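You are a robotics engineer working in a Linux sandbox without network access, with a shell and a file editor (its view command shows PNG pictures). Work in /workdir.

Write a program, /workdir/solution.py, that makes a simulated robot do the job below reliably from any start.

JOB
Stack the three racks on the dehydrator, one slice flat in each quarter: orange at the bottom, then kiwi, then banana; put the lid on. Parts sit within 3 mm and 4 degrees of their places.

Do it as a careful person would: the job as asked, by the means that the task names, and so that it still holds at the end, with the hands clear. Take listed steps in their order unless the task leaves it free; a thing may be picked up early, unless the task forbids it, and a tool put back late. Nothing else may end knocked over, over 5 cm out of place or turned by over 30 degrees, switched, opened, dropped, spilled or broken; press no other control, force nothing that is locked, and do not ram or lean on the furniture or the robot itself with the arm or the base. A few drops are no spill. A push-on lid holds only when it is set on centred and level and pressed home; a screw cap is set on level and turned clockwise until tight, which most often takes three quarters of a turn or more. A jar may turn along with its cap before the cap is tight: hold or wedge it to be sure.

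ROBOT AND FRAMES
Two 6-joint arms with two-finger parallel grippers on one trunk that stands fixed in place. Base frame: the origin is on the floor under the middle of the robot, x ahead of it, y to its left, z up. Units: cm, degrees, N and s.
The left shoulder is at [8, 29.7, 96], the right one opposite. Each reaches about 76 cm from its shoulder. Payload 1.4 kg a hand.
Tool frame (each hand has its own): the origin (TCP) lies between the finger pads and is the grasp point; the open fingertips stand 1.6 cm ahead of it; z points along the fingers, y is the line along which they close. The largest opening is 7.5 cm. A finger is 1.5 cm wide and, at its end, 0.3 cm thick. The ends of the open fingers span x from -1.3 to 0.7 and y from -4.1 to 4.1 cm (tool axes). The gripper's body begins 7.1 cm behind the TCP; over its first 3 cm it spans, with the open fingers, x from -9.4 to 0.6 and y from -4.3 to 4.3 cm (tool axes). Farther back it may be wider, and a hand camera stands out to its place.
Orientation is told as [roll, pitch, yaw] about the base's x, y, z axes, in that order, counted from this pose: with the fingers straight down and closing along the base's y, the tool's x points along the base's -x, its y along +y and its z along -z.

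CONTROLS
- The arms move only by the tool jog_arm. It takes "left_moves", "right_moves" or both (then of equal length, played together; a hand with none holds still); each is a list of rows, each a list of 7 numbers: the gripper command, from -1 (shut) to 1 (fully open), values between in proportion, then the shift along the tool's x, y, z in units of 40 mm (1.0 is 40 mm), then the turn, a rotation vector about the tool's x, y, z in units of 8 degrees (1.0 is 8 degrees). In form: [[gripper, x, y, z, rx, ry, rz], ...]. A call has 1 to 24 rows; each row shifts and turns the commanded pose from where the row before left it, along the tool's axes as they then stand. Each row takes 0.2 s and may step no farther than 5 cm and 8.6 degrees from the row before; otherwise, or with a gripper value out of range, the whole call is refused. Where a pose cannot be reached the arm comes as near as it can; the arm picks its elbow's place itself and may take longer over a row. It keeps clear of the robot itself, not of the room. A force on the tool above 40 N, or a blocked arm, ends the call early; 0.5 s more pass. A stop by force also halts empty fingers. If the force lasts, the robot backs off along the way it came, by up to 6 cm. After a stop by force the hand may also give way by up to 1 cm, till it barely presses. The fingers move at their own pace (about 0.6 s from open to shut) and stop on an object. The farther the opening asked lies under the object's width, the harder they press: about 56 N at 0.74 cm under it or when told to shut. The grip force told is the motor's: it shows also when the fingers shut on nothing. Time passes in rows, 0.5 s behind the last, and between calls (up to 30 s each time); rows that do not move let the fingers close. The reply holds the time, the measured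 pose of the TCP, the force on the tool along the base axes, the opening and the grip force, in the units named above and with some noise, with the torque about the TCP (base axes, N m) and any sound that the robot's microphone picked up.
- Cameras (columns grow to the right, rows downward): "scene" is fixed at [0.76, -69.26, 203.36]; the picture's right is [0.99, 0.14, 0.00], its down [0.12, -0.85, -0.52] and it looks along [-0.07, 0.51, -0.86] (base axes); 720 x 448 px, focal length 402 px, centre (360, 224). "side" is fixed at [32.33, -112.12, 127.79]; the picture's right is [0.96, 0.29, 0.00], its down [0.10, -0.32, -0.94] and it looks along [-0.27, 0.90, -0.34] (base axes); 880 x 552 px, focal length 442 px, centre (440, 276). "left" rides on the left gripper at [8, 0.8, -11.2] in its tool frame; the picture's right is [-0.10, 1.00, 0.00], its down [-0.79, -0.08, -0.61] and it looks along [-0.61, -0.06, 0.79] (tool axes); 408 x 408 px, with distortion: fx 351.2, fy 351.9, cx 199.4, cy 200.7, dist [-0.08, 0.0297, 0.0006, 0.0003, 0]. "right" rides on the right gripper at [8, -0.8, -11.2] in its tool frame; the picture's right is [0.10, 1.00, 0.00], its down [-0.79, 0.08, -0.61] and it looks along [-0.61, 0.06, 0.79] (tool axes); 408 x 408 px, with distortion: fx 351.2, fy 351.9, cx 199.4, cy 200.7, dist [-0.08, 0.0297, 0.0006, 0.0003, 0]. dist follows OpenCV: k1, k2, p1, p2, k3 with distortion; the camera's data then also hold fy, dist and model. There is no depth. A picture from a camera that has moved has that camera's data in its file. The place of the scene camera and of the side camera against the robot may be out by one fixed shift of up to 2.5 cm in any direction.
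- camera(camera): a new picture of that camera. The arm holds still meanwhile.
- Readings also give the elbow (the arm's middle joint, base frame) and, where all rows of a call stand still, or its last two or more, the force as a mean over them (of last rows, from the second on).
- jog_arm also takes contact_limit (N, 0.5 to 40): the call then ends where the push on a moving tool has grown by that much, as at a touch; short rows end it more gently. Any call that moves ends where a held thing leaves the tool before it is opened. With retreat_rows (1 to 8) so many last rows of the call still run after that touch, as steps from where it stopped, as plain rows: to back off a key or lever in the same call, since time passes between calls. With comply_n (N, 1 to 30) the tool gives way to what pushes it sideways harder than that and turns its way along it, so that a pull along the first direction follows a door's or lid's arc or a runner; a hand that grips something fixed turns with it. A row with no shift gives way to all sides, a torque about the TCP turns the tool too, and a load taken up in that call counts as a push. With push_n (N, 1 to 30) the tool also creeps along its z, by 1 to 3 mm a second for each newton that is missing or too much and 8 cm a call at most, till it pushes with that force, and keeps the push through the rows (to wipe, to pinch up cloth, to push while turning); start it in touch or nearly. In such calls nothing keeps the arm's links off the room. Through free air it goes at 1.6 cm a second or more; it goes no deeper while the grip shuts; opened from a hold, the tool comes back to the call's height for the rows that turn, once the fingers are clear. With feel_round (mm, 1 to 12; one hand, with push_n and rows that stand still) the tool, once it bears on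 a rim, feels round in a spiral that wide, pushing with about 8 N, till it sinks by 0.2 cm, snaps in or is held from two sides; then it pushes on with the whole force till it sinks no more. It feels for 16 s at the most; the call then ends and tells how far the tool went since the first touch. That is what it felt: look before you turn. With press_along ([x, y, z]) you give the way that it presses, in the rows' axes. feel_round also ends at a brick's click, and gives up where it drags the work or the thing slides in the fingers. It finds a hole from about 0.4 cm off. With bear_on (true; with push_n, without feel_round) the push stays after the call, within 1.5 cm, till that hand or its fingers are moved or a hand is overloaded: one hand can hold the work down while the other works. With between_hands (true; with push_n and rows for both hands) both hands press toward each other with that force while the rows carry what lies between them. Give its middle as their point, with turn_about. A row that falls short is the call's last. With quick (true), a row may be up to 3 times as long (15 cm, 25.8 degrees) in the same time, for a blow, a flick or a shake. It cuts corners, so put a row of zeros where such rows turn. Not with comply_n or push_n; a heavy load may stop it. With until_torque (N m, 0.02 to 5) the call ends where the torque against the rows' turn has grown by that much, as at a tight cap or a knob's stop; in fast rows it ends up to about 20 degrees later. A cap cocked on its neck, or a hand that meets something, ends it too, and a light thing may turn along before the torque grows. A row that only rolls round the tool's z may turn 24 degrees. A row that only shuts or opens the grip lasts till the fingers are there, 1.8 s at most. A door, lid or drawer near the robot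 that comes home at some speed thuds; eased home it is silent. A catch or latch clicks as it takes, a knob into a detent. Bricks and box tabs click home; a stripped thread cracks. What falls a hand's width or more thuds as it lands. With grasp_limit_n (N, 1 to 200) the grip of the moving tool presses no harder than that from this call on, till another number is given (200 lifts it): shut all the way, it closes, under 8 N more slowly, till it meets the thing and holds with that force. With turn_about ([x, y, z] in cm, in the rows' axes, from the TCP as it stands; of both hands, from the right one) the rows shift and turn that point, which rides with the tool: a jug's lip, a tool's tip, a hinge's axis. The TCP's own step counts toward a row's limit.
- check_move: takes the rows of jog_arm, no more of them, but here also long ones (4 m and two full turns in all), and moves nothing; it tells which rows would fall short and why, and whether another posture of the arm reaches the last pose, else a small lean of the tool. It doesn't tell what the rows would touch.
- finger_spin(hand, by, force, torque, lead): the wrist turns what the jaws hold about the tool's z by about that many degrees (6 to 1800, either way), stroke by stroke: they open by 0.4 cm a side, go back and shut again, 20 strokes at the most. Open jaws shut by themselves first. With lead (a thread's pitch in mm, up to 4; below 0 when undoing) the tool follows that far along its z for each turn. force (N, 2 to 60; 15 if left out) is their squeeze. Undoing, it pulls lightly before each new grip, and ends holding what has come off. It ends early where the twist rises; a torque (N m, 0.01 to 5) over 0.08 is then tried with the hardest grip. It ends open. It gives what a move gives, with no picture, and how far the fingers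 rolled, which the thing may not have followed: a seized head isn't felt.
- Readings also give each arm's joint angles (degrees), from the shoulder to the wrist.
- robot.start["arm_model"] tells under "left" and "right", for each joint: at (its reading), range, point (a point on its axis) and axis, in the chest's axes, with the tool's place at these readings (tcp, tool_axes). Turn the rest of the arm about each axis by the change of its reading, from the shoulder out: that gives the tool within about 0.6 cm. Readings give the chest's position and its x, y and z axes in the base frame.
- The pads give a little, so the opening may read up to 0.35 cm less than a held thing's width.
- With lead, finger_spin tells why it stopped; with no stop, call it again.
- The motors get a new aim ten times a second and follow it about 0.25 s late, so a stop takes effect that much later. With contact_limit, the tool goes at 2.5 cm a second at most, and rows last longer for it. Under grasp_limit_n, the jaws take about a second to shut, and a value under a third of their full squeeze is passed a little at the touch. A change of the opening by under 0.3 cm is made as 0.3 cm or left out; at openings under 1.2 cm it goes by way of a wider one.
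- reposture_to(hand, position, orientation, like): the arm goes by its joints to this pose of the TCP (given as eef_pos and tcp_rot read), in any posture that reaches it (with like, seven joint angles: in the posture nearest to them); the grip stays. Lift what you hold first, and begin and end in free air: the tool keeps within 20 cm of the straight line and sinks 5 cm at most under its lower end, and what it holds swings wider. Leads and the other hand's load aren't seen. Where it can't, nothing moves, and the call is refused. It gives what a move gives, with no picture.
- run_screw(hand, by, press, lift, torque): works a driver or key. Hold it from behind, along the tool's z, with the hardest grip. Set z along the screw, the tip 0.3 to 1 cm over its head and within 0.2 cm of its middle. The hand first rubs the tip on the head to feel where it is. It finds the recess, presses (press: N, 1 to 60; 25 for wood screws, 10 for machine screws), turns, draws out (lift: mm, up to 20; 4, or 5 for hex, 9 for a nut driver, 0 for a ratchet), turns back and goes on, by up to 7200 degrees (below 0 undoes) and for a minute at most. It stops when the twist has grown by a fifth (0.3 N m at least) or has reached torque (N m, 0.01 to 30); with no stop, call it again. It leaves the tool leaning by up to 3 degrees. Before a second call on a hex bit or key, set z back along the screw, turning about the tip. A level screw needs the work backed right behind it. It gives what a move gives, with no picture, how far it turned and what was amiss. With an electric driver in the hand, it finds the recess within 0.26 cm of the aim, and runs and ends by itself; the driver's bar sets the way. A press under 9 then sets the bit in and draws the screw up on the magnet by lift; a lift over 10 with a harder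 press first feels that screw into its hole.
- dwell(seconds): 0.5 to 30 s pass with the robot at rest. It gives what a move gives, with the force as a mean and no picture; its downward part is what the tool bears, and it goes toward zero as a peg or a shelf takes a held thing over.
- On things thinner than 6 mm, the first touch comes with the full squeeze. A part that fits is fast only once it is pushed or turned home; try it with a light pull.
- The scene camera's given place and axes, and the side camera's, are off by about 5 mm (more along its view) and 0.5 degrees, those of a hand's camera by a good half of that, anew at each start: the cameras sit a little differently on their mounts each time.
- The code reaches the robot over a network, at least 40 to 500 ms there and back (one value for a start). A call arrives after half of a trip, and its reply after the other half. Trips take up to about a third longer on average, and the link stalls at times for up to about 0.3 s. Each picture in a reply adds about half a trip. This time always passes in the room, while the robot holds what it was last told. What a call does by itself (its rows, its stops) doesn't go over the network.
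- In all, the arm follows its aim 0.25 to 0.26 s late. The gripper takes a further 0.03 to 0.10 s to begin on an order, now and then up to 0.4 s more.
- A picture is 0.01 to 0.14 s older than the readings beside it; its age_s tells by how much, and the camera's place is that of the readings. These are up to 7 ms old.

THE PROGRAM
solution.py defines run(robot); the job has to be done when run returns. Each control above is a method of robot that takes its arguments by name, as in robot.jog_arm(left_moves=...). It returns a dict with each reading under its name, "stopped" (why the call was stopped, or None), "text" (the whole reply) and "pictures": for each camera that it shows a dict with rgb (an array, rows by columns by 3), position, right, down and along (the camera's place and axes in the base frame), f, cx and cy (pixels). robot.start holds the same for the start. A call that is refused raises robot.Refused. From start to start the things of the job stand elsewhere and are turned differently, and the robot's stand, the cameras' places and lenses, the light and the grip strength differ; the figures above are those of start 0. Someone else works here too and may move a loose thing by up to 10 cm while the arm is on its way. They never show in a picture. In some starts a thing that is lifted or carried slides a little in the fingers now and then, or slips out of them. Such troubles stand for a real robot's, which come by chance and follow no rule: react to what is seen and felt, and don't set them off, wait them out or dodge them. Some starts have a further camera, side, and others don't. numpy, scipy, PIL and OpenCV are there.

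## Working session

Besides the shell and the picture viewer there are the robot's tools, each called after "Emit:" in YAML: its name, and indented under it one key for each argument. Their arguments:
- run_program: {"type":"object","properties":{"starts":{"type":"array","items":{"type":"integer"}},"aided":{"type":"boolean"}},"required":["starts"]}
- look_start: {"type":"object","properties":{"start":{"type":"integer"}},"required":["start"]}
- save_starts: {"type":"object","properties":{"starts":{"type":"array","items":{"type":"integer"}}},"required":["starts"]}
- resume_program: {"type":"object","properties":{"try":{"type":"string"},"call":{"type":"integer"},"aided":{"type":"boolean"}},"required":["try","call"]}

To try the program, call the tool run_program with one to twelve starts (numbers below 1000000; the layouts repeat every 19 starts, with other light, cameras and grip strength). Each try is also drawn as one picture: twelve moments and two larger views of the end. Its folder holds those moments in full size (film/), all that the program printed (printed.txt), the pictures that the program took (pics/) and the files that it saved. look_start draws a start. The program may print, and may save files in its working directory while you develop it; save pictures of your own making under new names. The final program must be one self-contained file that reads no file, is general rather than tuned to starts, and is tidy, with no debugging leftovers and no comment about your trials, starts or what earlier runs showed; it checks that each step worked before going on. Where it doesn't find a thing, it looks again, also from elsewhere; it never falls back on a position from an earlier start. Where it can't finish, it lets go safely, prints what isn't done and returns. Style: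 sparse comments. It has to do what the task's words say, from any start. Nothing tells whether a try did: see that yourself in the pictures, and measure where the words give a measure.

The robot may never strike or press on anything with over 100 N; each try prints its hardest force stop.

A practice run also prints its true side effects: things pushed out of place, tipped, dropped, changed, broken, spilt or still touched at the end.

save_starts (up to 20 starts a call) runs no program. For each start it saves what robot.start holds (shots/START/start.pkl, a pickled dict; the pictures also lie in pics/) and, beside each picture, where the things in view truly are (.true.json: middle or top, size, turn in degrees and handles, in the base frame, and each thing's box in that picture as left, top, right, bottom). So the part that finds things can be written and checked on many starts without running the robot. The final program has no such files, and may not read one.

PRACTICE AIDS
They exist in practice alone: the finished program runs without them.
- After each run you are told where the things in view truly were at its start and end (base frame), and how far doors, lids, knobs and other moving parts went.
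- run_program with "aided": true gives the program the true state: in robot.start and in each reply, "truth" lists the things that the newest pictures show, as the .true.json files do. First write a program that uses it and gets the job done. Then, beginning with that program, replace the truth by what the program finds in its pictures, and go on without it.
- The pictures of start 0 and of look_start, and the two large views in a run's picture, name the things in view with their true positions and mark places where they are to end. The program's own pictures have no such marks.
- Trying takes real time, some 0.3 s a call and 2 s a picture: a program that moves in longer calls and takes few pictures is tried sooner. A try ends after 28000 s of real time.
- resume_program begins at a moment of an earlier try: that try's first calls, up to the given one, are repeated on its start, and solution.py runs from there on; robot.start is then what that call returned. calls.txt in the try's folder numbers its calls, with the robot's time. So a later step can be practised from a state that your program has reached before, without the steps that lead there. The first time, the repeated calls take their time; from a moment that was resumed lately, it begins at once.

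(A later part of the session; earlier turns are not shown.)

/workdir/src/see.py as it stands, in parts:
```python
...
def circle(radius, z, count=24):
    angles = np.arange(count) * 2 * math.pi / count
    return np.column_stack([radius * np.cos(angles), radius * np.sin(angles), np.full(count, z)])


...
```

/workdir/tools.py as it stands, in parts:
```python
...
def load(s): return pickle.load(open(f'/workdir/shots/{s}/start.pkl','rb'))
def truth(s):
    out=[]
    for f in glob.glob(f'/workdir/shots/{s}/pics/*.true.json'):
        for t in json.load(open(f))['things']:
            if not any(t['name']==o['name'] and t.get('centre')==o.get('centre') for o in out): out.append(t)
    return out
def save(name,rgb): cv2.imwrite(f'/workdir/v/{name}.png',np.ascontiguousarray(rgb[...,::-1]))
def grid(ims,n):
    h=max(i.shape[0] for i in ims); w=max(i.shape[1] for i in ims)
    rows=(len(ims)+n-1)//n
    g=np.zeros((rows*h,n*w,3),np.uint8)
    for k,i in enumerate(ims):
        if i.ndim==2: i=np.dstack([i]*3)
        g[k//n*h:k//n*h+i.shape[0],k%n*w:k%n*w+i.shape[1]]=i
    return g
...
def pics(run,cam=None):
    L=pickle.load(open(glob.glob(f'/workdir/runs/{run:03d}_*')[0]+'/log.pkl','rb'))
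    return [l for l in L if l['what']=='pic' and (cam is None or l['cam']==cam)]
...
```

```bash
cd /workdir && cat src/exp_common.py src/exp2.py tools.py
```

```text
import pickle
LOG = []; VERBOSE = False

def reading(reply, hand):
    r = np.radians(reply[f"{hand}_tcp_rot"])
    return pose(Rotation.from_euler("xyz", r).as_matrix() @ FINGERS_DOWN, reply[f"{hand}_eef_pos"])

def euler(frame):
    return Rotation.from_matrix(frame[:3, :3] @ FINGERS_DOWN).as_euler("xyz", degrees=True).tolist()

class XArm:
    def __init__(self, robot, hand):
        self.robot, self.hand = robot, hand
        s = robot.start
        self.kin = Kinematics(s["arm_model"][hand], pose(np.array(s["chest axes"]).T, s["chest position"]))
        self.cmd = reading(s, hand); self.now = self.cmd.copy(); self.grip = 1.0; self.last = s
    def note(self, r, what):
        self.last = r
        self.now = reading(r, self.hand)
        d = self.now[:3,3]-self.cmd[:3,3]
        a = np.degrees(rotvec(self.now[:3,:3] @ self.cmd[:3,:3].T))
        if r["stopped"] or VERBOSE: print(self.hand[0], what, 't', r['time'], 'cmd', self.cmd[:3,3].round(2), 'off', d.round(2), a.round(1), 'F', r[f'{self.hand}_ft_force'], 'gap', r[f'{self.hand}_finger_gap'], r[f'{self.hand}_grasp_force'], r['stopped'], list(r.get('pictures') or []))
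        LOG.append(dict(what=what, hand=self.hand, cmd=self.cmd.copy(), reply=r))
    def move(self, goal, step=3.0, spin=6.0, rest=0, **kw):
        d, a = distance(self.cmd, goal)
        n = max(1, math.ceil(d/step), math.ceil(a/spin))
        path = [between(self.cmd, goal, (i+1)/n) for i in range(n)] + [goal]*rest
        while path:
            part, path = path[:24], path[24:]
            rows = []
            for p in part:
                rel = inv(self.cmd) @ p
                rows.append([self.grip, *(rel[:3,3]/4), *(np.degrees(rotvec(rel[:3,:3]))/8)])
                self.cmd = p
            r = self.robot.jog_arm(**{f"{self.hand}_moves": [[float(x) for x in row] for row in rows]}, **kw)
            self.note(r, 'move')
            if r['stopped']: break
        return r
    def repose(self, goal):
        r = self.robot.reposture_to(hand=self.hand, position=goal[:3,3].tolist(), orientation=euler(goal))
        self.cmd = goal; self.note(r, 'repose'); return r
    def pic(self, cam=None):
        r = self.robot.camera(camera=cam or self.hand)
        LOG.append(dict(what='pic', hand=self.hand, cam=cam or self.hand, cmd=self.cmd.copy(), now=self.now.copy(), last=self.last, reply=r)); return r
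def dump():
    pickle.dump(LOG, open('log.pkl','wb'))

def campose(p):
    return pose(Rotation.from_matrix(np.array([p['right'],p['down'],p['along']]).T).as_matrix(),p['position'])

def run(robot):
    np.set_printoptions(precision=2, suppress=True, linewidth=200)
    LOG.append(dict(what='start', reply=robot.start))
    L, R = XArm(robot,'left'), XArm(robot,'right')
    rng = np.random.default_rng(1)
    def views(A, target, n, zmin, leans, dists):
        mount = inv(reading(robot.start, A.hand)) @ campose(robot.start['pictures'][A.hand])
        ray = mount[:3,:3] @ np.array([0,-0.17,1.0]); ray/=np.linalg.norm(ray)
        k=0
        for _ in range(5000):
            yaw = heading(np.array(target)-A.kin.foot)+rng.uniform(-55,55)
            T = tool_pose((0,0,0), yaw, rng.uniform(*leans)) @ pose(rot([math.radians(rng.uniform(-10,10)),0,0]))
            T[:3,3] = np.array(target) - T[:3,:3] @ (mount[:3,3]+ray*rng.uniform(*dists))
            if A.kin.margin(T)<1 or T[2,3]<zmin or apply(T,mount[:3,3])[2]<zmin+3: continue
            if min(A.kin.margin(between(A.cmd,T,s)) for s in np.linspace(0,1,8))<0.3: continue
            A.move(T, rest=2); A.pic(); k+=1
            if k%5==0:
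                A.move(shifted(T,rng.normal(size=3)*1.2+[0,0,1])@pose(rot(rng.normal(size=3)*.06))); A.move(T,rest=2); A.pic()
            if k>=n: break
    try:
        views(L,(55,11.9,81.5),20,87,(-5,35),(18,34))
        L.move(tool_pose((42,25,95),0,20))
        views(L,(50.8,35,74.4),15,87,(-5,30),(22,36))
        L.move(tool_pose((45,40,90),0,20))
        views(L,(56.1,54.7,74.4),15,82,(-5,35),(18,32))
        L.move(tool_pose((55,35,90),0,35))
        views(L,(74.9,34.9,74.4),6,84,(15,45),(18,34))
        L.move(tool_pose((45,25,95),0,20))
        L.move(tool_pose((45,12,95),0,0),rest=2)
        R.move(tool_pose((35,-25,95),45,30))
        R.move(tool_pose((38,-15,100),80,50),rest=2); R.pic()
        R.move(tool_pose((38,-8,105),85,50),rest=2); R.pic()
        R.move(tool_pose((35,-25,95),45,30))
        L.move(tool_pose((40,40,95),0,10))
        views(R,(55,11.9,81.5),12,87,(-5,40),(20,36))
        R.move(tool_pose((45,-20,92),10,25))
        views(R,(74,-23,74.5),14,80,(10,45),(16,32))
        for A in (L,R):
            for g in (0.6,0.2,-0.4,-1):
                A.grip=g; A.move(A.cmd,rest=3); A.pic()
    finally:
        dump()
import pickle, json, numpy as np, cv2, glob, os
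def load(s): return pickle.load(open(f'/workdir/shots/{s}/start.pkl','rb'))
def truth(s):
    out=[]
    for f in glob.glob(f'/workdir/shots/{s}/pics/*.true.json'):
        for t in json.load(open(f))['things']:
            if not any(t['name']==o['name'] and t.get('centre')==o.get('centre') for o in out): out.append(t)
    return out
def save(name,rgb): cv2.imwrite(f'/workdir/v/{name}.png',np.ascontiguousarray(rgb[...,::-1]))
def grid(ims,n):
    h=max(i.shape[0] for i in ims); w=max(i.shape[1] for i in ims)
    rows=(len(ims)+n-1)//n
    g=np.zeros((rows*h,n*w,3),np.uint8)
    for k,i in enumerate(ims):
        if i.ndim==2: i=np.dstack([i]*3)
        g[k//n*h:k//n*h+i.shape[0],k%n*w:k%n*w+i.shape[1]]=i
    return g
import sys; sys.path.insert(0,'/workdir/src')
np.set_printoptions(precision=2,suppress=True,linewidth=180)
def pics(run,cam=None):
    L=pickle.load(open(glob.glob(f'/workdir/runs/{run:03d}_*')[0]+'/log.pkl','rb'))
    return [l for l in L if l['what']=='pic' and (cam is None or l['cam']==cam)]
def KD(p):
    return np.array([[p['f'],0,p['cx']],[0,p.get('fy',p['f']),p['cy']],[0,0,1.]]), np.array(p.get('dist',np.zeros(5)),float)
def campose(p):
    from kin import pose, Rotation
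    return pose(Rotation.from_matrix(np.array([p['right'],p['down'],p['along']]).T).as_matrix(),p['position'])
def rectify(p,T,half,res,z=0):
    K,D=KD(p); g=np.arange(-half,half,res)+res/2
    X,Y=np.meshgrid(g,g); P=np.stack([X,Y,np.full_like(X,z)],-1).reshape(-1,3)@T[:3,:3].T+T[:3,3]
    uv=cv2.projectPoints(P,np.zeros(3),np.zeros(3),K,D)[0].reshape(len(g),len(g),2).astype(np.float32)
    return cv2.remap(p['rgb'],uv[...,0],uv[...,1],cv2.INTER_CUBIC)
def lib(*names):
    g={}
    exec(compile(''.join(open(f'/workdir/src/{n}.py').read() for n in names),'lib','exec'),g)
    return g
def draw(view,local,pts,col=(255,0,0),im=None,z=2):
    if im is None: im=cv2.resize(view.rgb.astype(np.uint8),None,fx=z,fy=z,interpolation=cv2.INTER_CUBIC)
    P=np.asarray(pts)[:,:3]@local[:3,:3].T+local[:3,3]
    for u in view.pixels(P): cv2.circle(im,tuple(np.round(((u+.5)*z-.5)*8).astype(int).tolist()),6,col,-1,cv2.LINE_AA,3)
    return im
```

```bash
cd /workdir && cat a5.py a6.py a7.py a9.py a14.py; cat start0/pics/000_scene.true.json | head -60; ls shots/0 shots/0/pics
```

```text
from a4 import *
A=7.5
def ring_marks():
    return np.vstack([marks(circle(r,0,n),circle(1,0,n),LINE,.37) for r,n in ((1.399+.762*k,8+3*k) for k in range(8))])
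def calib(fits,fn,x0,reaches=(6,3,2),faint=.08):
    x=np.array(x0,float)
    for r in reaches:
        obs=[]
        for f in fits:
            n,fo,c,vis=trace(f.view,f.local,fn(x,f),r); obs.append((f,n,fo,c>faint))
        def res(x): return np.concatenate([np.sum(n*(f.view.pixels(apply(f.local,fn(x,f)[:,:3]))-fo),1)[k] for f,n,fo,k in obs])
        s=optimize.least_squares(res,x,loss='cauchy',f_scale=.5); x=s.x
    return x,len(s.fun),np.median(np.abs(s.fun))
def basefit(l,centre=(55,11.9,81.5)):
    v=mkview(l); f=Fit(v,inv(v.frame)@pose(turn(1),centre),3,6)
    for r in (40,25,12,5,2.5): f.refine(square_marks(A,0,1),r,faint=.3)
    for r in (2,1.5): f.refine(np.vstack([square_marks(A,0,1),ring_marks()]),r,limit=.3)
    return f
if __name__=='__main__':
    np.set_printoptions(precision=3)
    fits=[basefit(l) for l in P[:24]+P[69:83]]; print(np.array([f.share for f in fits]))
    fits=[f for f in fits if f.share>.9]
    print(calib(fits,lambda x,f:square_marks(x[0],x[1],1),[7.4,0]))
    def far(rows,f,sgn=1): return rows
    def outer(x,f):
        rows=square_marks(x[0],x[1],-1,BORDER,7.5); k=np.sum(square_marks(9,1,1,span=7.5)[:,3:6]*(f.eye-square_marks(9,1,1,span=7.5)[:,:3]),1)<0
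        return rows[k]
    print('outer far',calib(fits,outer,[9,1]))
    def outer2(x,f):
        rows=square_marks(x[0],x[1],-1,EDGE,7.5); k=np.sum(square_marks(9,1,1,span=7.5)[:,3:6]*(f.eye-square_marks(9,1,1,span=7.5)[:,:3]),1)>1
        return rows[k]
    print('outer near',calib(fits,outer2,[9,1],faint=.05))
    print('inner',calib(fits,lambda x,f:square_marks(x[0],x[1],1,EDGE,7.5),[8.7,1],(3,2,2)))
    f=fits[3]; save('e1',draw(f.view,f.local,np.vstack([square_marks(9,1,1),square_marks(8.7,1,1)]),z=3)[:800])
from a5 import *
PITCH=.7
def hole_points():
    g=(np.arange(-11,11)+.5)*PITCH
    X,Y=np.meshgrid(g,g); return np.column_stack([X.ravel(),Y.ravel(),0*X.ravel()])
def seen_holes(eye):
    p=hole_points(); run=(eye-p)[:,:2]/eye[2]
    ok=np.abs(p[:,:2]+run*.7).max(1)<7.8
    for h in (0,.25,.5): ok&=np.abs(p[:,:2]+run*h).min(1)>.33
    for h in np.linspace(0,3,7): ok&=np.linalg.norm(p[:,:2]+run*h,axis=1)>1.6
    return p[ok]
def hole_marks(p): return np.vstack([marks(p,[1.,0,0],LINE,.33),marks(p,[0,1.,0],LINE,.33)])
def rackfit(l,T):
    v=mkview(l); f=Fit(v,inv(v.frame)@T,1,4)
    p=seen_holes(f.eye); seed=f.eye[:2]/np.linalg.norm(f.eye[:2])*3.5
    near=p[np.linalg.norm(p[:,:2]-seed,axis=1)<2.5]
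    sh=[np.array([a,b,0])*PITCH for a in np.arange(-.5,.5,.125) for b in np.arange(-.5,.5,.125)]
    best=min(sh,key=lambda s:v.sample(v.gray,v.pixels(apply(f.local,near+s))).mean()); f.local=f.local@pose(None,best)
    for R in (1.8,2.6,3.6,5,7,10,16):
        f.refine(hole_marks(p[np.linalg.norm(p[:,:2]-seed,axis=1)<R]),5,limit=.33)
    t=np.concatenate([np.arange(3,11),-np.arange(3,11)])*PITCH
    def rib(ax,k):
        pts=np.zeros((len(t),3)); pts[:,1-ax]=t; pts[:,ax]=k*PITCH; pts[:,2]=.2; uv=v.pixels(apply(f.local,pts)); m=v.sample(v.free,uv)>0
        return np.median(v.sample(v.gray,uv)[m]) if m.sum()>3 else 255
    ks=[min(range(-4,5),key=lambda k:rib(ax,k)) for ax in (0,1)]
    f=Fit(v,f.local@pose(None,[ks[0]*PITCH,ks[1]*PITCH,0]),1,4)
    for r in (3,2): f.refine(hole_marks(seen_holes(f.eye)),r,limit=.3)
    return f
def rackfits():
    out=[]
    for l in P[24:42]: out.append(rackfit(l,pose(turn(-8),(50.8,35,74.3))))
    for l in P[42:60]: out.append(rackfit(l,pose(turn(-9),(56.1,54.7,74.3))))
    for l in P[60:67]: out.append(rackfit(l,pose(turn(-9),(74.9,34.9,74.3))))
    return out
if __name__=='__main__':
    fits=rackfits(); print(np.array([f.share for f in fits]))
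    for f in fits[::4]: print(f.frame[:3,3],np.degrees(rotvec(f.frame[:3,:3])),f.count)
    np.set_printoptions(precision=3)
    fits=[f for f in fits if f.share>.85]
    def sel(rows,f,near):
        ref=square_marks(8.5,0,1,span=7); d=np.sum(ref[:,3:6]*(f.eye-ref[:,:3]),1); return rows[d>1] if near else rows[d<-2]
    print('inner frame near',calib(fits,lambda x,f:sel(square_marks(x[0],x[1],1,EDGE,7),f,True),[8,.6],(3,2,2)))
    print('inner frame far',calib(fits,lambda x,f:sel(square_marks(x[0],x[1],1,EDGE,7),f,False),[8,.6],(4,2,2)))
    print('outer frame far',calib(fits,lambda x,f:sel(square_marks(x[0],x[1],-1,EDGE,7),f,False),[9,.6]))
    print('wall top far',calib(fits,lambda x,f:sel(square_marks(x[0],x[1],-1,BORDER,7),f,False),[9,3.7],faint=.03))
    print('wall top near',calib(fits,lambda x,f:sel(square_marks(x[0],x[1],-1,BORDER,7),f,True),[9,3.7],faint=.03))
    def hub(x,f,top):
        c=circle(1,0,40); k=(c@f.eye<0) if top else (c@f.eye>0)
        return marks(circle(x[0],x[1],40)[k],c[k],EDGE)
    print('hub top',calib(fits,lambda x,f:hub(x,f,True),[1.2,2.7],faint=.3)); print('hub foot',calib(fits,lambda x,f:hub(x,f,False),[1.2,0],faint=.3))
    save('e1',grid([draw(f.view,f.local,np.vstack([square_marks(9,.6,1),square_marks(9,3.7,1),square_marks(8,.6,1),hole_marks(seen_holes(f.eye))]),z=2)[:600] for f in (fits[3],fits[-8])],2))
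from a6 import *
S=pickle.load(open('runs/005_start14/log.pkl','rb'))[0]['reply']
KK={h:Kinematics(S['arm_model'][h],pose(np.array(S['chest axes']).T,S['chest position'])) for h in ('left','right')}
obs=[]
GIVEN={}
for h in KK:
    Ms=np.array([inv(l['now'])@campose(l['reply']['pictures'][h]) for l in P if l['cam']==h]); GIVEN[h]=pose(Rotation.from_matrix(Ms[:,:3,:3]).mean().as_matrix(),Ms[:,:3,3].mean(0))
for l in P[:24]+P[69:83]: obs.append((l,basefit(l),0))
for l,f,k in zip(P[24:67],rackfits(),[1]*18+[2]*18+[3]*7): obs.append((l,f,k))
T=[pose(turn(1),(55,11.9,81.33)),pose(turn(-8),(50.8,35,74.4)),pose(turn(-9),(56.1,54.7,74.4)),pose(turn(-9),(74.9,34.9,74.4))]
D=[]
for l,f,k in obs:
    h=l['cam']; K=KK[h]
    tool=T[k]@inv(f.local)@inv(mounts[h]); q=K.inverse(l['now'])[0]; qt=K.inverse(tool)[0]; qr=np.array(l['last'][h+'_joint angles'])[K.JOINTS]
    D.append(dict(h=h,k=k,local=f.local,info=f.info,share=f.share,now=campose(l['reply']['pictures'][h])@inv(GIVEN[h]),qr=qr,qc=K.inverse(l['cmd'])[0]))
    if len(D)%3==0: print(h[0],k,'%.2f'%f.share,qr,'ik-read',q-qr,'true-read',qt-q,'dp',tool[:3,3]-l['now'][:3,3])
pickle.dump((D,T,mounts,S['arm_model']),open('cal14.pkl','wb'))
exec(open('a8.py').read().split("h='left'")[0])
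def model(x,d,K,parts):
    q=d['q']; dq=np.zeros(6); tau=d['tau']
    if 'off' in parts: dq+=x['off']
    if 'sag' in parts: dq+=x['sag']*tau
    if 'gain' in parts: dq+=x['gain']*(q-K.at)/57.3
    if 'sin2' in parts: dq+=x['sin2']*np.sin(np.radians(2*(q-K.at)))
    if 'cos' in parts: dq+=x['cos']*(np.cos(np.radians(q-K.at))-1)
    if 'lash' in parts: dq+=x['lash']*np.sign(d['qc']-q)
    if 'err' in parts: dq+=x['err']*(d['qc']-q)
    if 'dir' in parts: dq+=x['dir']*d['dir']
    if 'play' in parts: dq+=x['play']*np.tanh(tau/.02)
    S=np.array([1,1,1,.01745,.01745,.01745])
    frame=np.eye(4)
    for j,(p,a,ang) in enumerate(zip(K.points,K.axes,np.radians(q+dq-K.at))):
        if f'j{j}' in parts: frame=frame@pose(None,p)@nudge(np.eye(4),x[f'j{j}']*S)@pose(None,-p)
        s=rot(a*ang); frame=frame@pose(s,p-s@p)
    tool=frame@K.home@d['fix']
    if 'tool' in parts: tool=nudge(tool,x['tool']*S)
    return tool
h='left'; K=KK[h]; prev=None
for d in D:
    d['q']=KK[d['h']].inverse(d['now'])[0]; d['dir']=np.sign(d['q']-prev) if prev is not None else np.zeros(6); prev=d['q']
DD=[d for d in D if d['h']==h and d['share']>.85]
for d in DD: d['tau']=torque(K,d['q']); d['fix']=inv(K.forward(d['q']))@d['now']; d['true']=T[d['k']]@inv(d['local'])@inv(mounts[h])
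DD=[d for d in DD if abs(d['true'][1,3]-d['now'][1,3])<.6]; print(len(DD))
B=['off','tool','j0']
for parts in (B,B+['j1'],B+['j2'],B+['j3'],B+['j4'],B+['j5'],B+['dir'],B+['err'],B+['sag'],B+['gain','cos'],B+['j1','j2','j3','j4','j5','sag']):
    def res(v,raw=False):
        x={p:v[6*i:6*i+6] for i,p in enumerate(parts)}; o=v[-12:].reshape(4,3); out=[]
        for d in DD:
            true=T[d['k']]@pose(turn(o[d['k'],0]),[o[d['k'],1]*.1,o[d['k'],2]*.1,0])@inv(d['local'])@inv(mounts[h]); m=model(x,d,K,parts)
            out.append(np.concatenate([(true[:3,3]-m[:3,3])*10,np.degrees(rotvec(true[:3,:3]@m[:3,:3].T))]))
        if raw: return np.array(out)
        return np.concatenate([(np.array(out)*[1,1,1,4,4,4]).ravel(),v[:-12]*.3,v[-12:]*1.5])
    s=optimize.least_squares(res,np.zeros(6*len(parts)+12),max_nfev=4)
    print(parts[3:],'rms mm/deg',np.sqrt((res(s.x,1)**2).mean(0)),'|',*[s.x[6*i:6*i+6] for i in range(3,min(len(parts),5))])
print(res(s.x,1)[::4])
from a13 import *
np.set_printoptions(precision=3)
def vis(rows,f):
    p=rows[:,:3]; run=(f.eye-p)[:,:2]/(f.eye[2]-p[:,2:]); ok=np.ones(len(p),bool)
    for hh in np.linspace(0,2.4,8): ok&=np.linalg.norm(p[:,:2]+run*hh,axis=1)>1.8
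    return rows[ok]
g=[3.2,6.5]
for f in fits:
    f.local=f.local@pose(None,[0,0,1.7]); f.guess=f.local
    for r in (8,5,3,2): f.refine(vis(spokes(*g,0,0,.3),f),r,faint=.08)
def sp(x,f): return spokes(x[0],x[1],0,0,.3)
for it in range(3):
    g[0]=calib(fits,lambda x,f:sp([x[0],g[1]],f),g[:1],(3,2))[0][0]
    for f in fits:
        f.prior*=.3
        for r in (3,2): f.refine(vis(spokes(*g,0,0,.3),f),r,faint=.08)
print(g,np.array([f.share for f in fits]))
print(np.array([f.frame[:3,3] for f in fits]).mean(0),np.array([f.frame[:3,3] for f in fits]).std(0))
def sel(rows,f,near):
    ref=square_marks(8.5,0,1,span=7); d=np.sum(ref[:,3:6]*(f.eye-ref[:,:3]),1); return rows[d>4] if near else rows[d<-2]
print('far outer',calib(fits,lambda x,f:sel(square_marks(x[0],x[1],-1,BORDER,7),f,False),[9,0]))
for z in (-.3,-1.2,-1.7): print('near outer',calib(fits,lambda x,f:sel(square_marks(x[0],x[1],-1,BORDER,7),f,True),[8.7,z]))
def hub(x,f,top):
    c=circle(1,0,40); k=(c@f.eye<0) if top else (c@f.eye>0)
    return marks(circle(x[0],x[1],40)[k],c[k],EDGE)
print('hub top',calib(fits,lambda x,f:hub(x,f,True),[1.4,2.2],faint=.2)); print('hub foot',calib(fits,lambda x,f:hub(x,f,False),[1.4,0],faint=.2))
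ims=[draw(f.view,f.local,np.vstack([spokes(*g,0,0)[:,:3],square_marks(9,0,1)[:,:3],square_marks(8.5,-1.6,1)[:,:3],circle(1.4,2.3,12)]),z=3)[150:700,150:1050] for f in fits[2:4]]
save('e1',np.clip(grid(ims,2)*1.4,0,255).astype(np.uint8))
shots/0:
pics
start.pkl

shots/0/pics:
000_left.json
000_left.png
000_left.true.json
000_right.json
000_right.png
000_right.true.json
000_scene.json
000_scene.png
000_scene.true.json
000_side.json
000_side.png
000_side.true.jsoncat: start0/pics/000_scene.true.json: No such file or directory
```

View /workdir/start0/pics/000_scene.png

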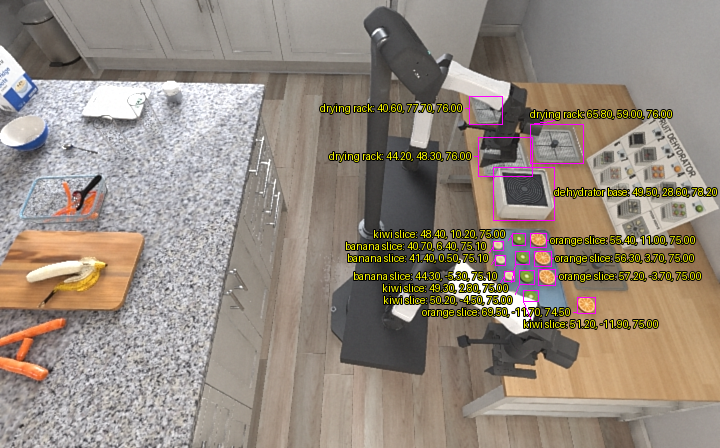

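View /workdir/start0/pics/000_side.png

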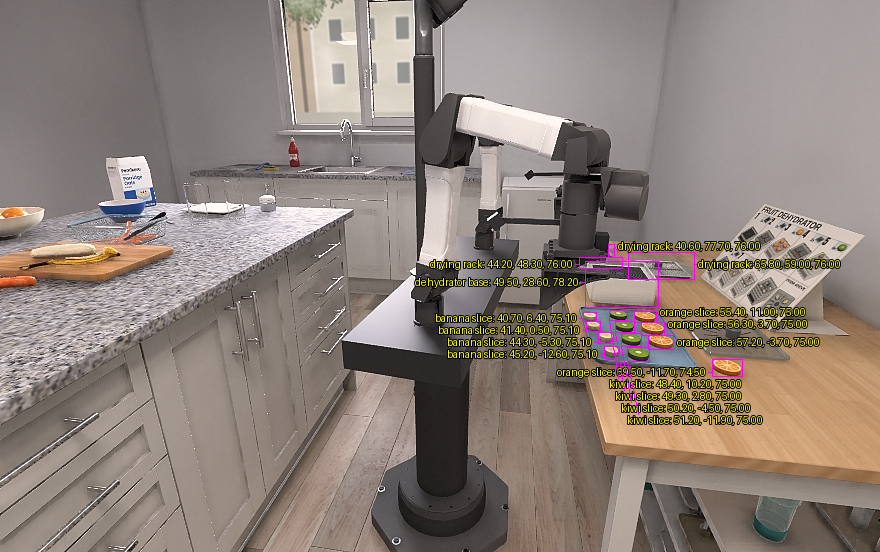

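```bash
cd /workdir && cat > b1.py <<'E'
from tools import *
ims=[]
for s in range(19):
    T=truth(s); im=np.full((330,480,3),255,np.uint8)
    def px(x,y): return (int(240-(y-15)*2.8),int(325-x*3*0.95))
    for sy in (30,-30):
        for r in (49,61,67,70): cv2.circle(im,px(6,sy),int(r*2.82),(200,200,255) if sy>0 else (200,255,200),1)
    for t in T:
        c=t.get('centre') or t.get('middle'); n=t['name']
        if 'slice' in n:
            cv2.circle(im,px(*c[:2]),int(t['size'][0]*1.4),{'o':(255,140,0),'k':(0,160,0),'b':(200,190,90)}[n[0]],-1)
        else:
            a=np.radians(t.get('turn',t.get('yaw',0))); R=np.array([[np.cos(a),-np.sin(a)],[np.sin(a),np.cos(a)]])
            P=np.array([[1,1],[1,-1],[-1,-1],[-1,1]])*np.array(t['size'][:2])/2@R.T+c[:2]
            cv2.polylines(im,[np.array([px(*p) for p in P])],True,(0,0,0) if 'base' in n else (255,0,0) if 'lid' in n else (120,120,120),2)
            cv2.putText(im,'%d'%np.hypot(c[0]-6,c[1]-30),px(c[0]-2,c[1]+4),0,.4,(0,0,255))
    cv2.putText(im,str(s),(5,20),0,.7,(0,0,0))
    ims.append(im)
print(T[0])
save('lay',grid(ims,4))
E
python b1.py
```

```text
{'name': 'dehydrator base', 'centre': [53.6, 16.9, 78.2], 'size': [18.0, 18.0, 8.5], 'yaw': -93.0, 'tilt': 0, 'foot_top_z': [74.0, 82.5], 'box': [588, 283, 664, 321]}
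```

View /workdir/v/lay.png

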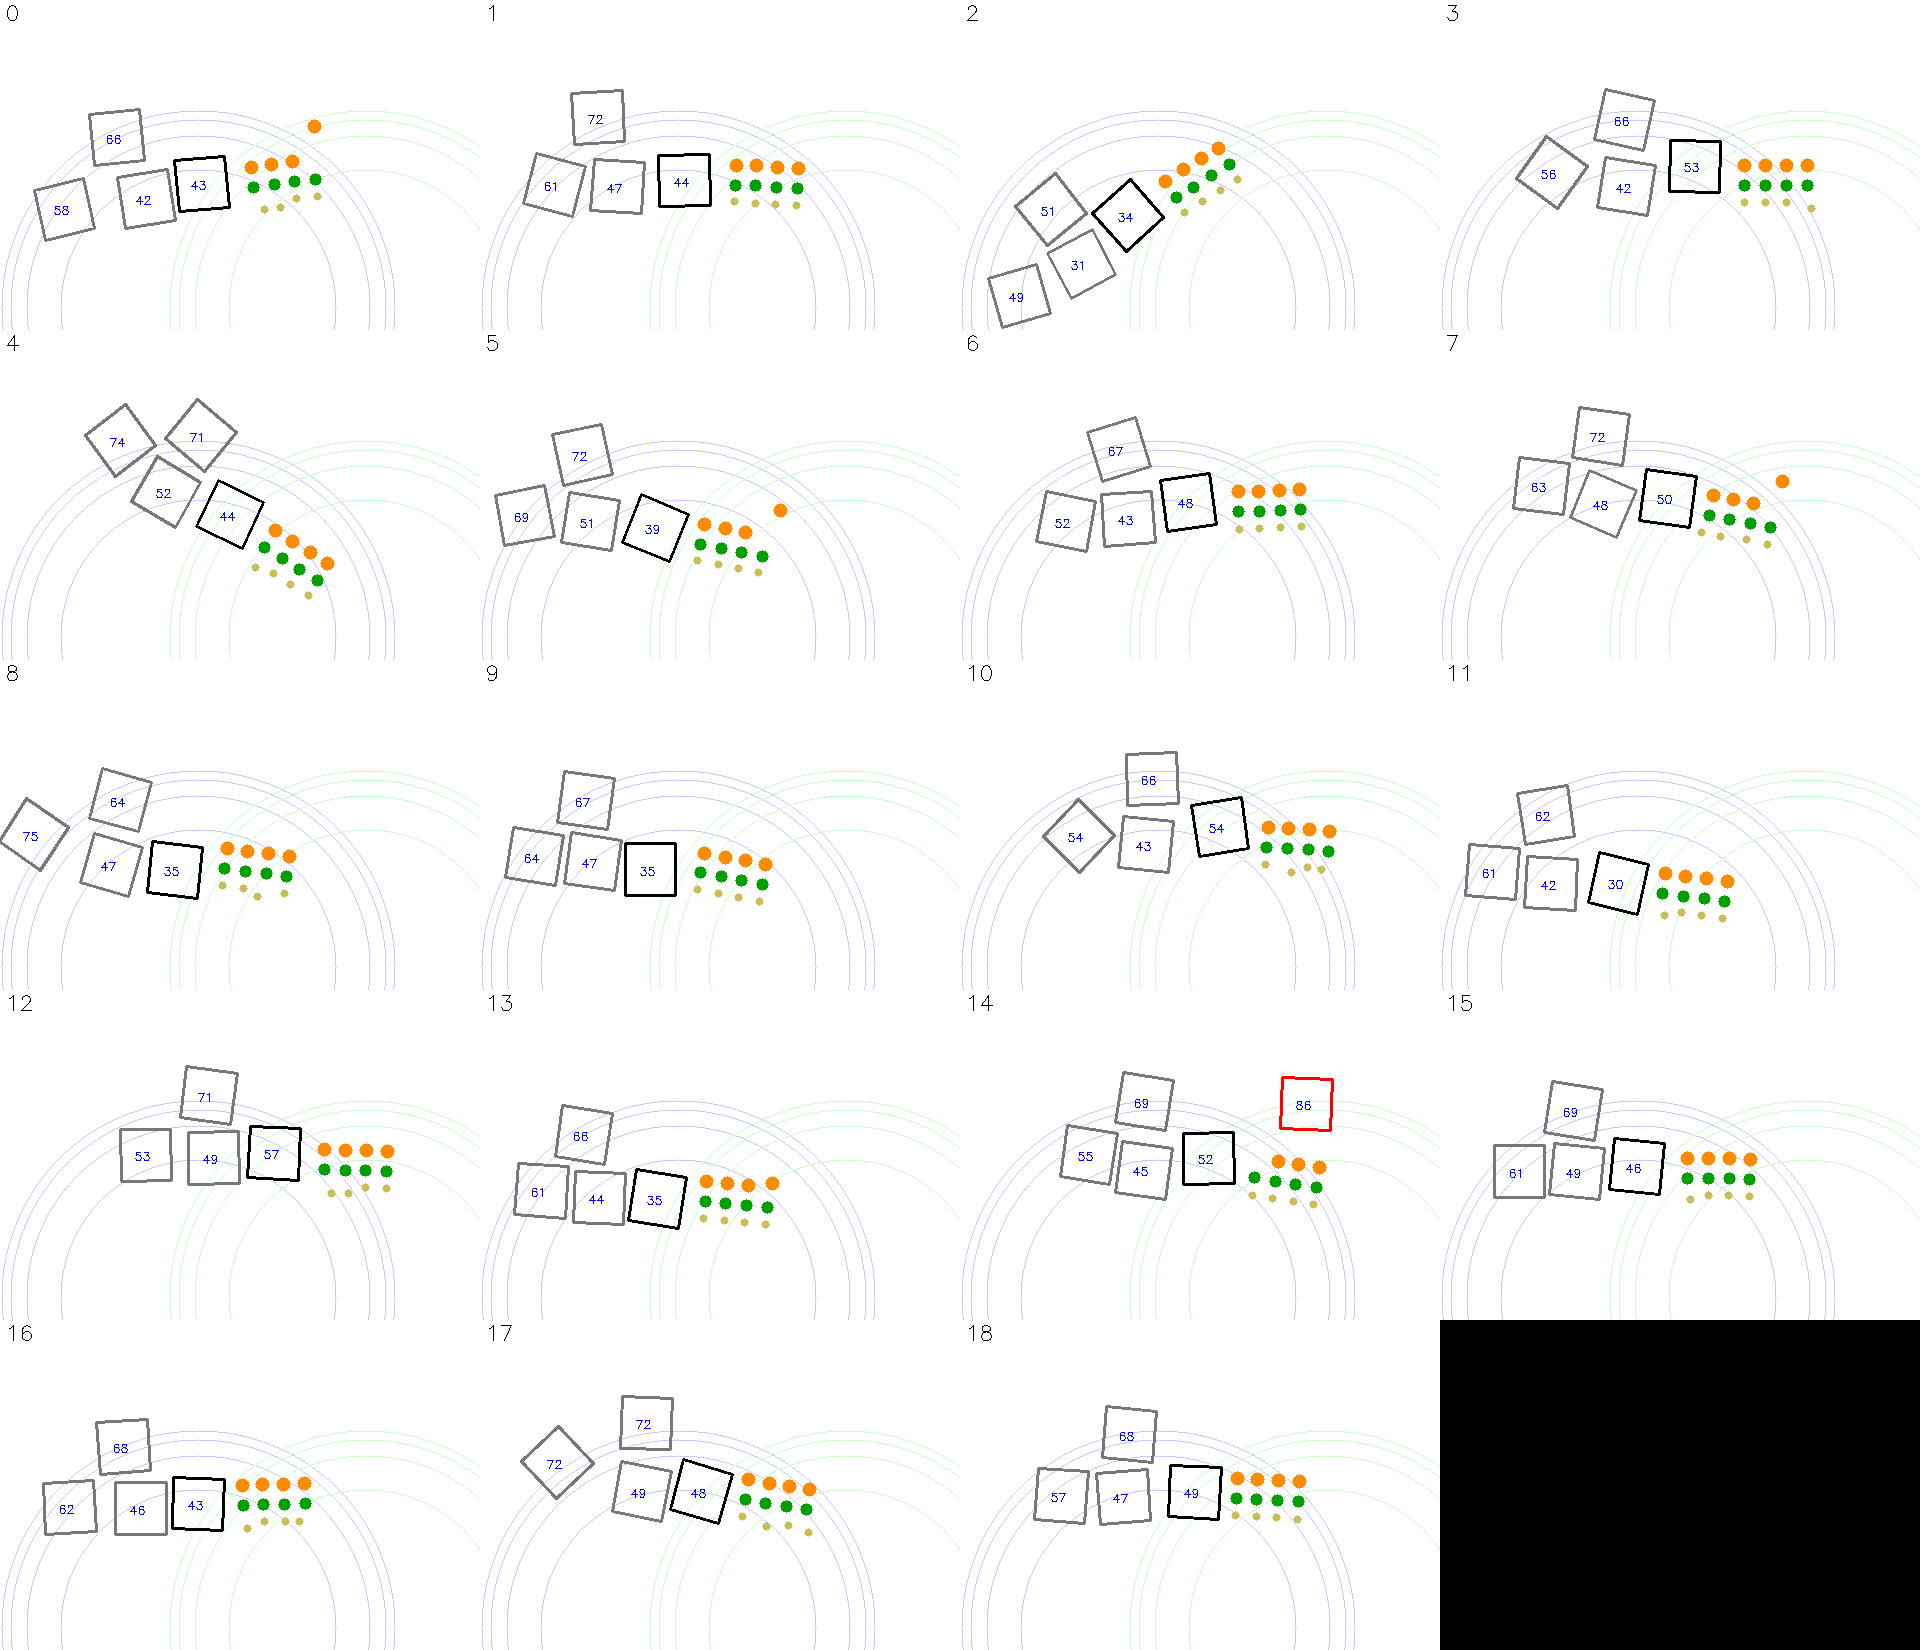

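```bash
cd /workdir && cat > b2.py <<'E'
from tools import *
ims=[load(s)['pictures']['left']['rgb'][:320] for s in range(19)]
ims.append(pics(5,'left')[30]['reply']['pictures']['left']['rgb'][:320])
save('g',grid(ims,5))
E
python b2.py
```

```text
(no output)
```

View /workdir/v/g.png

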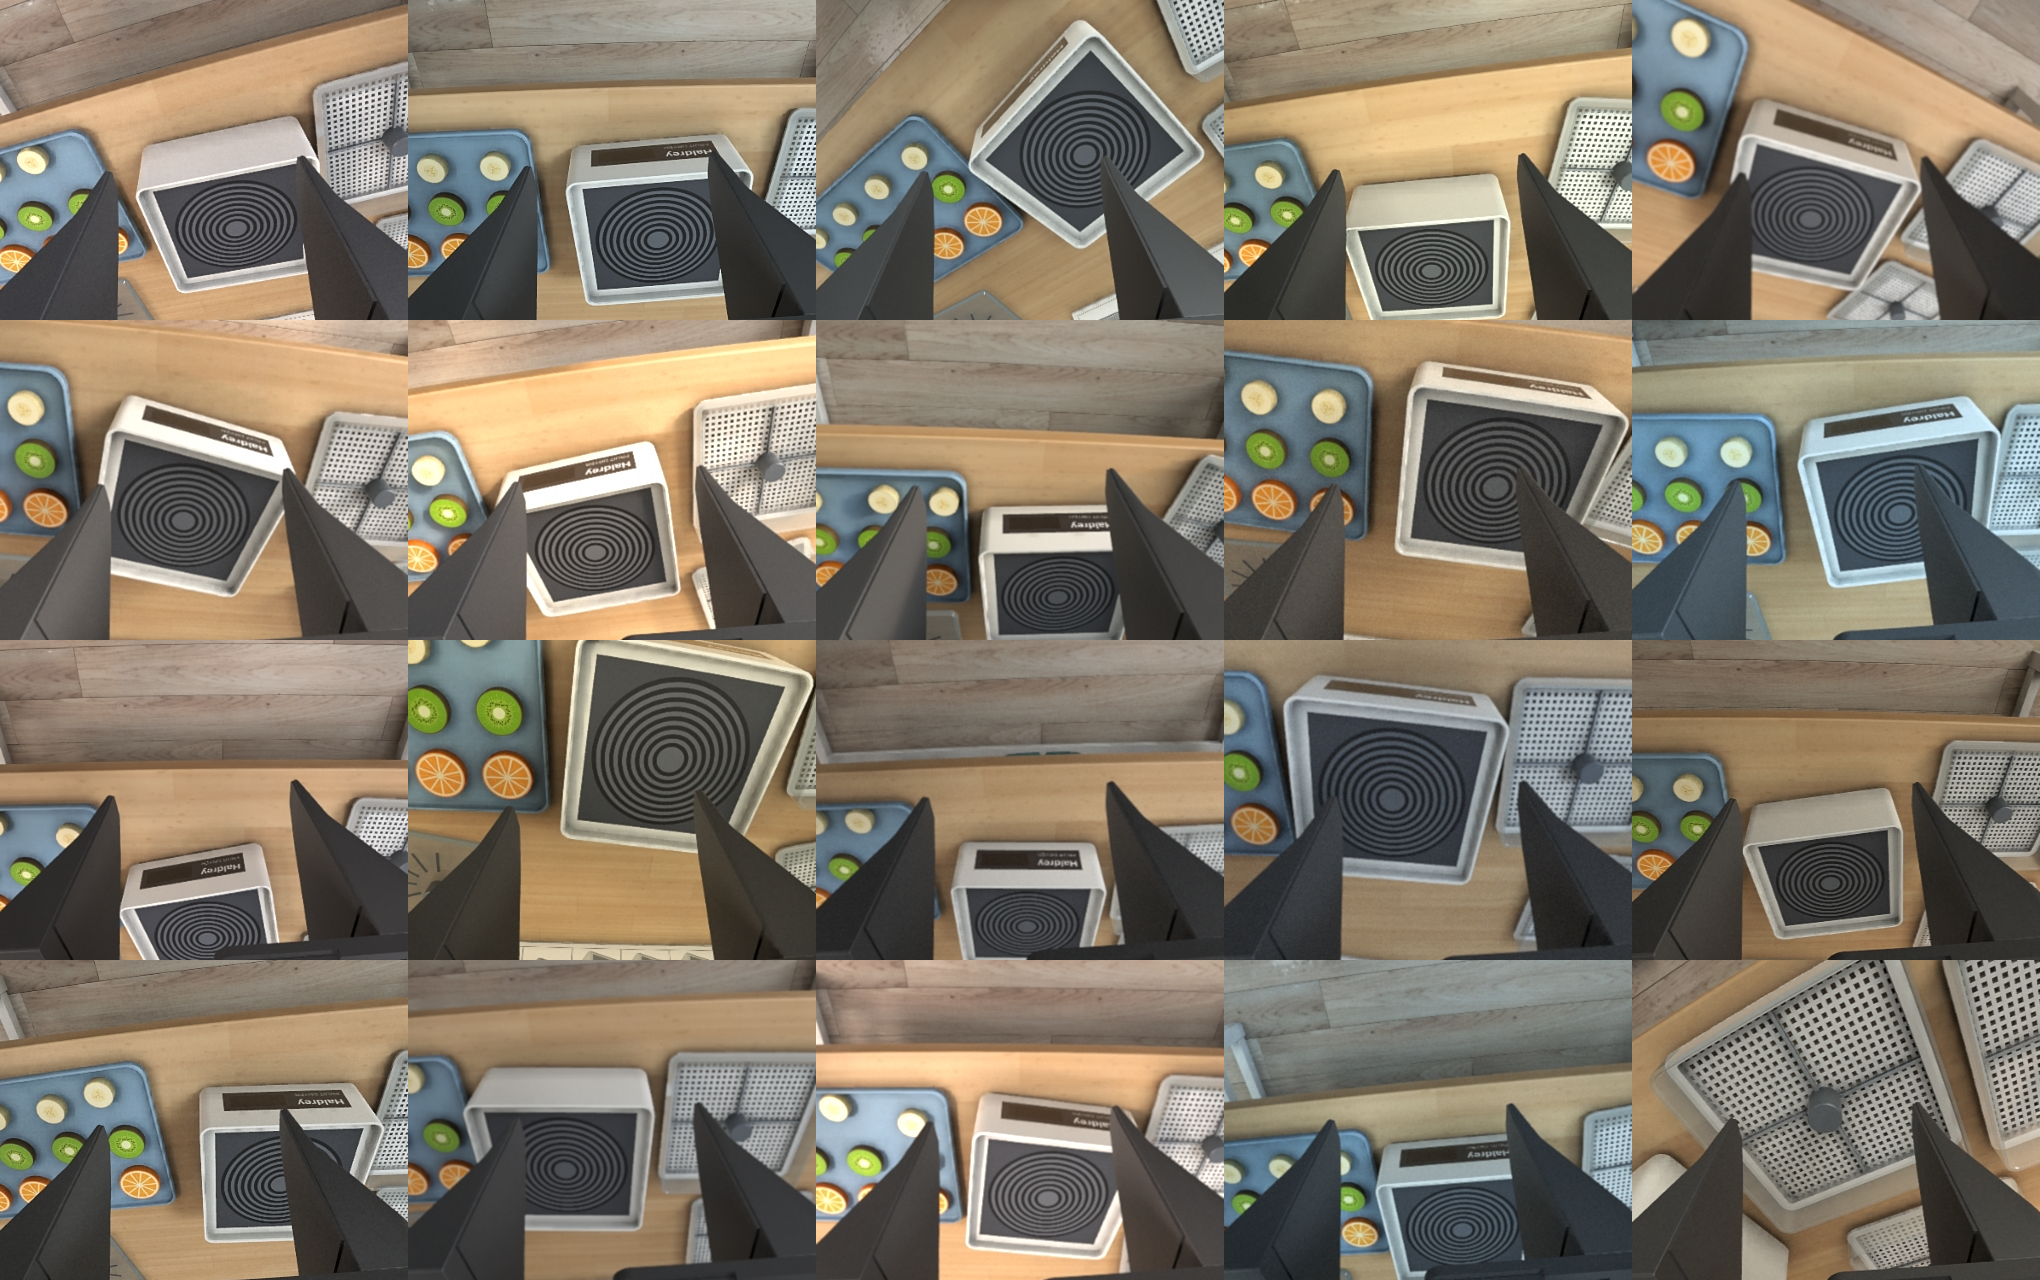

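```bash
cd /workdir && cat > b3.py <<'E'
from tools import *
P=pics(5)
ims=[cv2.resize(np.clip(P[i]['reply']['pictures']['right']['rgb']*1.0,0,255).astype(np.uint8),None,fx=2,fy=2,interpolation=cv2.INTER_CUBIC) for i in (67,68)]
ims=[(255*(i/255.)**.6).astype(np.uint8)[::-1,::-1] for i in ims]
save('g',grid(ims,2))
E
python b3.py; cat a4.py
```

```text
from tools import *
globals().update(lib('kin','see','models'))
P=pics(5)
mounts={}
for cam in ('left','right'):
    Q=[l for l in P[:99] if l['cam']==cam]; ps=[l['reply']['pictures'][cam] for l in Q]
    M=inv(Q[0]['now'])@campose(ps[0]); mounts[cam],q=find_mount(ps[-30:][::5],M,7.5); print(mounts[cam][:3,3]-M[:3,3],q)
def mkview(l):
    cam=l['cam']; v=View(l['reply']['pictures'][cam],l['now']@mounts[cam]); hide_hand(v,mounts[cam],l['last'][cam+'_finger_gap']); return v
if __name__=='__main__':
    A=7.4; fits=[]
    for l in P[:24]:
        v=mkview(l); f=Fit(v,inv(v.frame)@pose(turn(1),(55,11.9,81.5)),3,6)
        for r in (40,25,12,5,2.5): f.refine(square_marks(A,0,1),r,faint=.3)
        fits.append(f)
    print(np.array([f.share for f in fits]))
    good=[f for f in fits if f.share>.9]
    # radial profile of rings
    rs=np.arange(0,7.4,.02); prof=0
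    for f in good:
        pts=np.array([circle(r,0,90) for r in rs]); uv=f.view.pixels(apply(f.local,pts)); g=f.view.sample(f.view.gray,uv); m=f.view.sample(f.view.free,uv)
        prof=prof+(g*m).sum(1)/np.maximum(m.sum(1),1)
    d=ndimage.gaussian_filter1d(prof,2,order=1)
    print('down',rs[(d==ndimage.minimum_filter1d(d,15))&(d<-.2*d.max())]); print('up',rs[(d==ndimage.maximum_filter1d(d,15))&(d>.2*d.max())])
    for f in good[:8]: print(f.frame[:3,3],np.degrees(rotvec(f.frame[:3,:3])))
```

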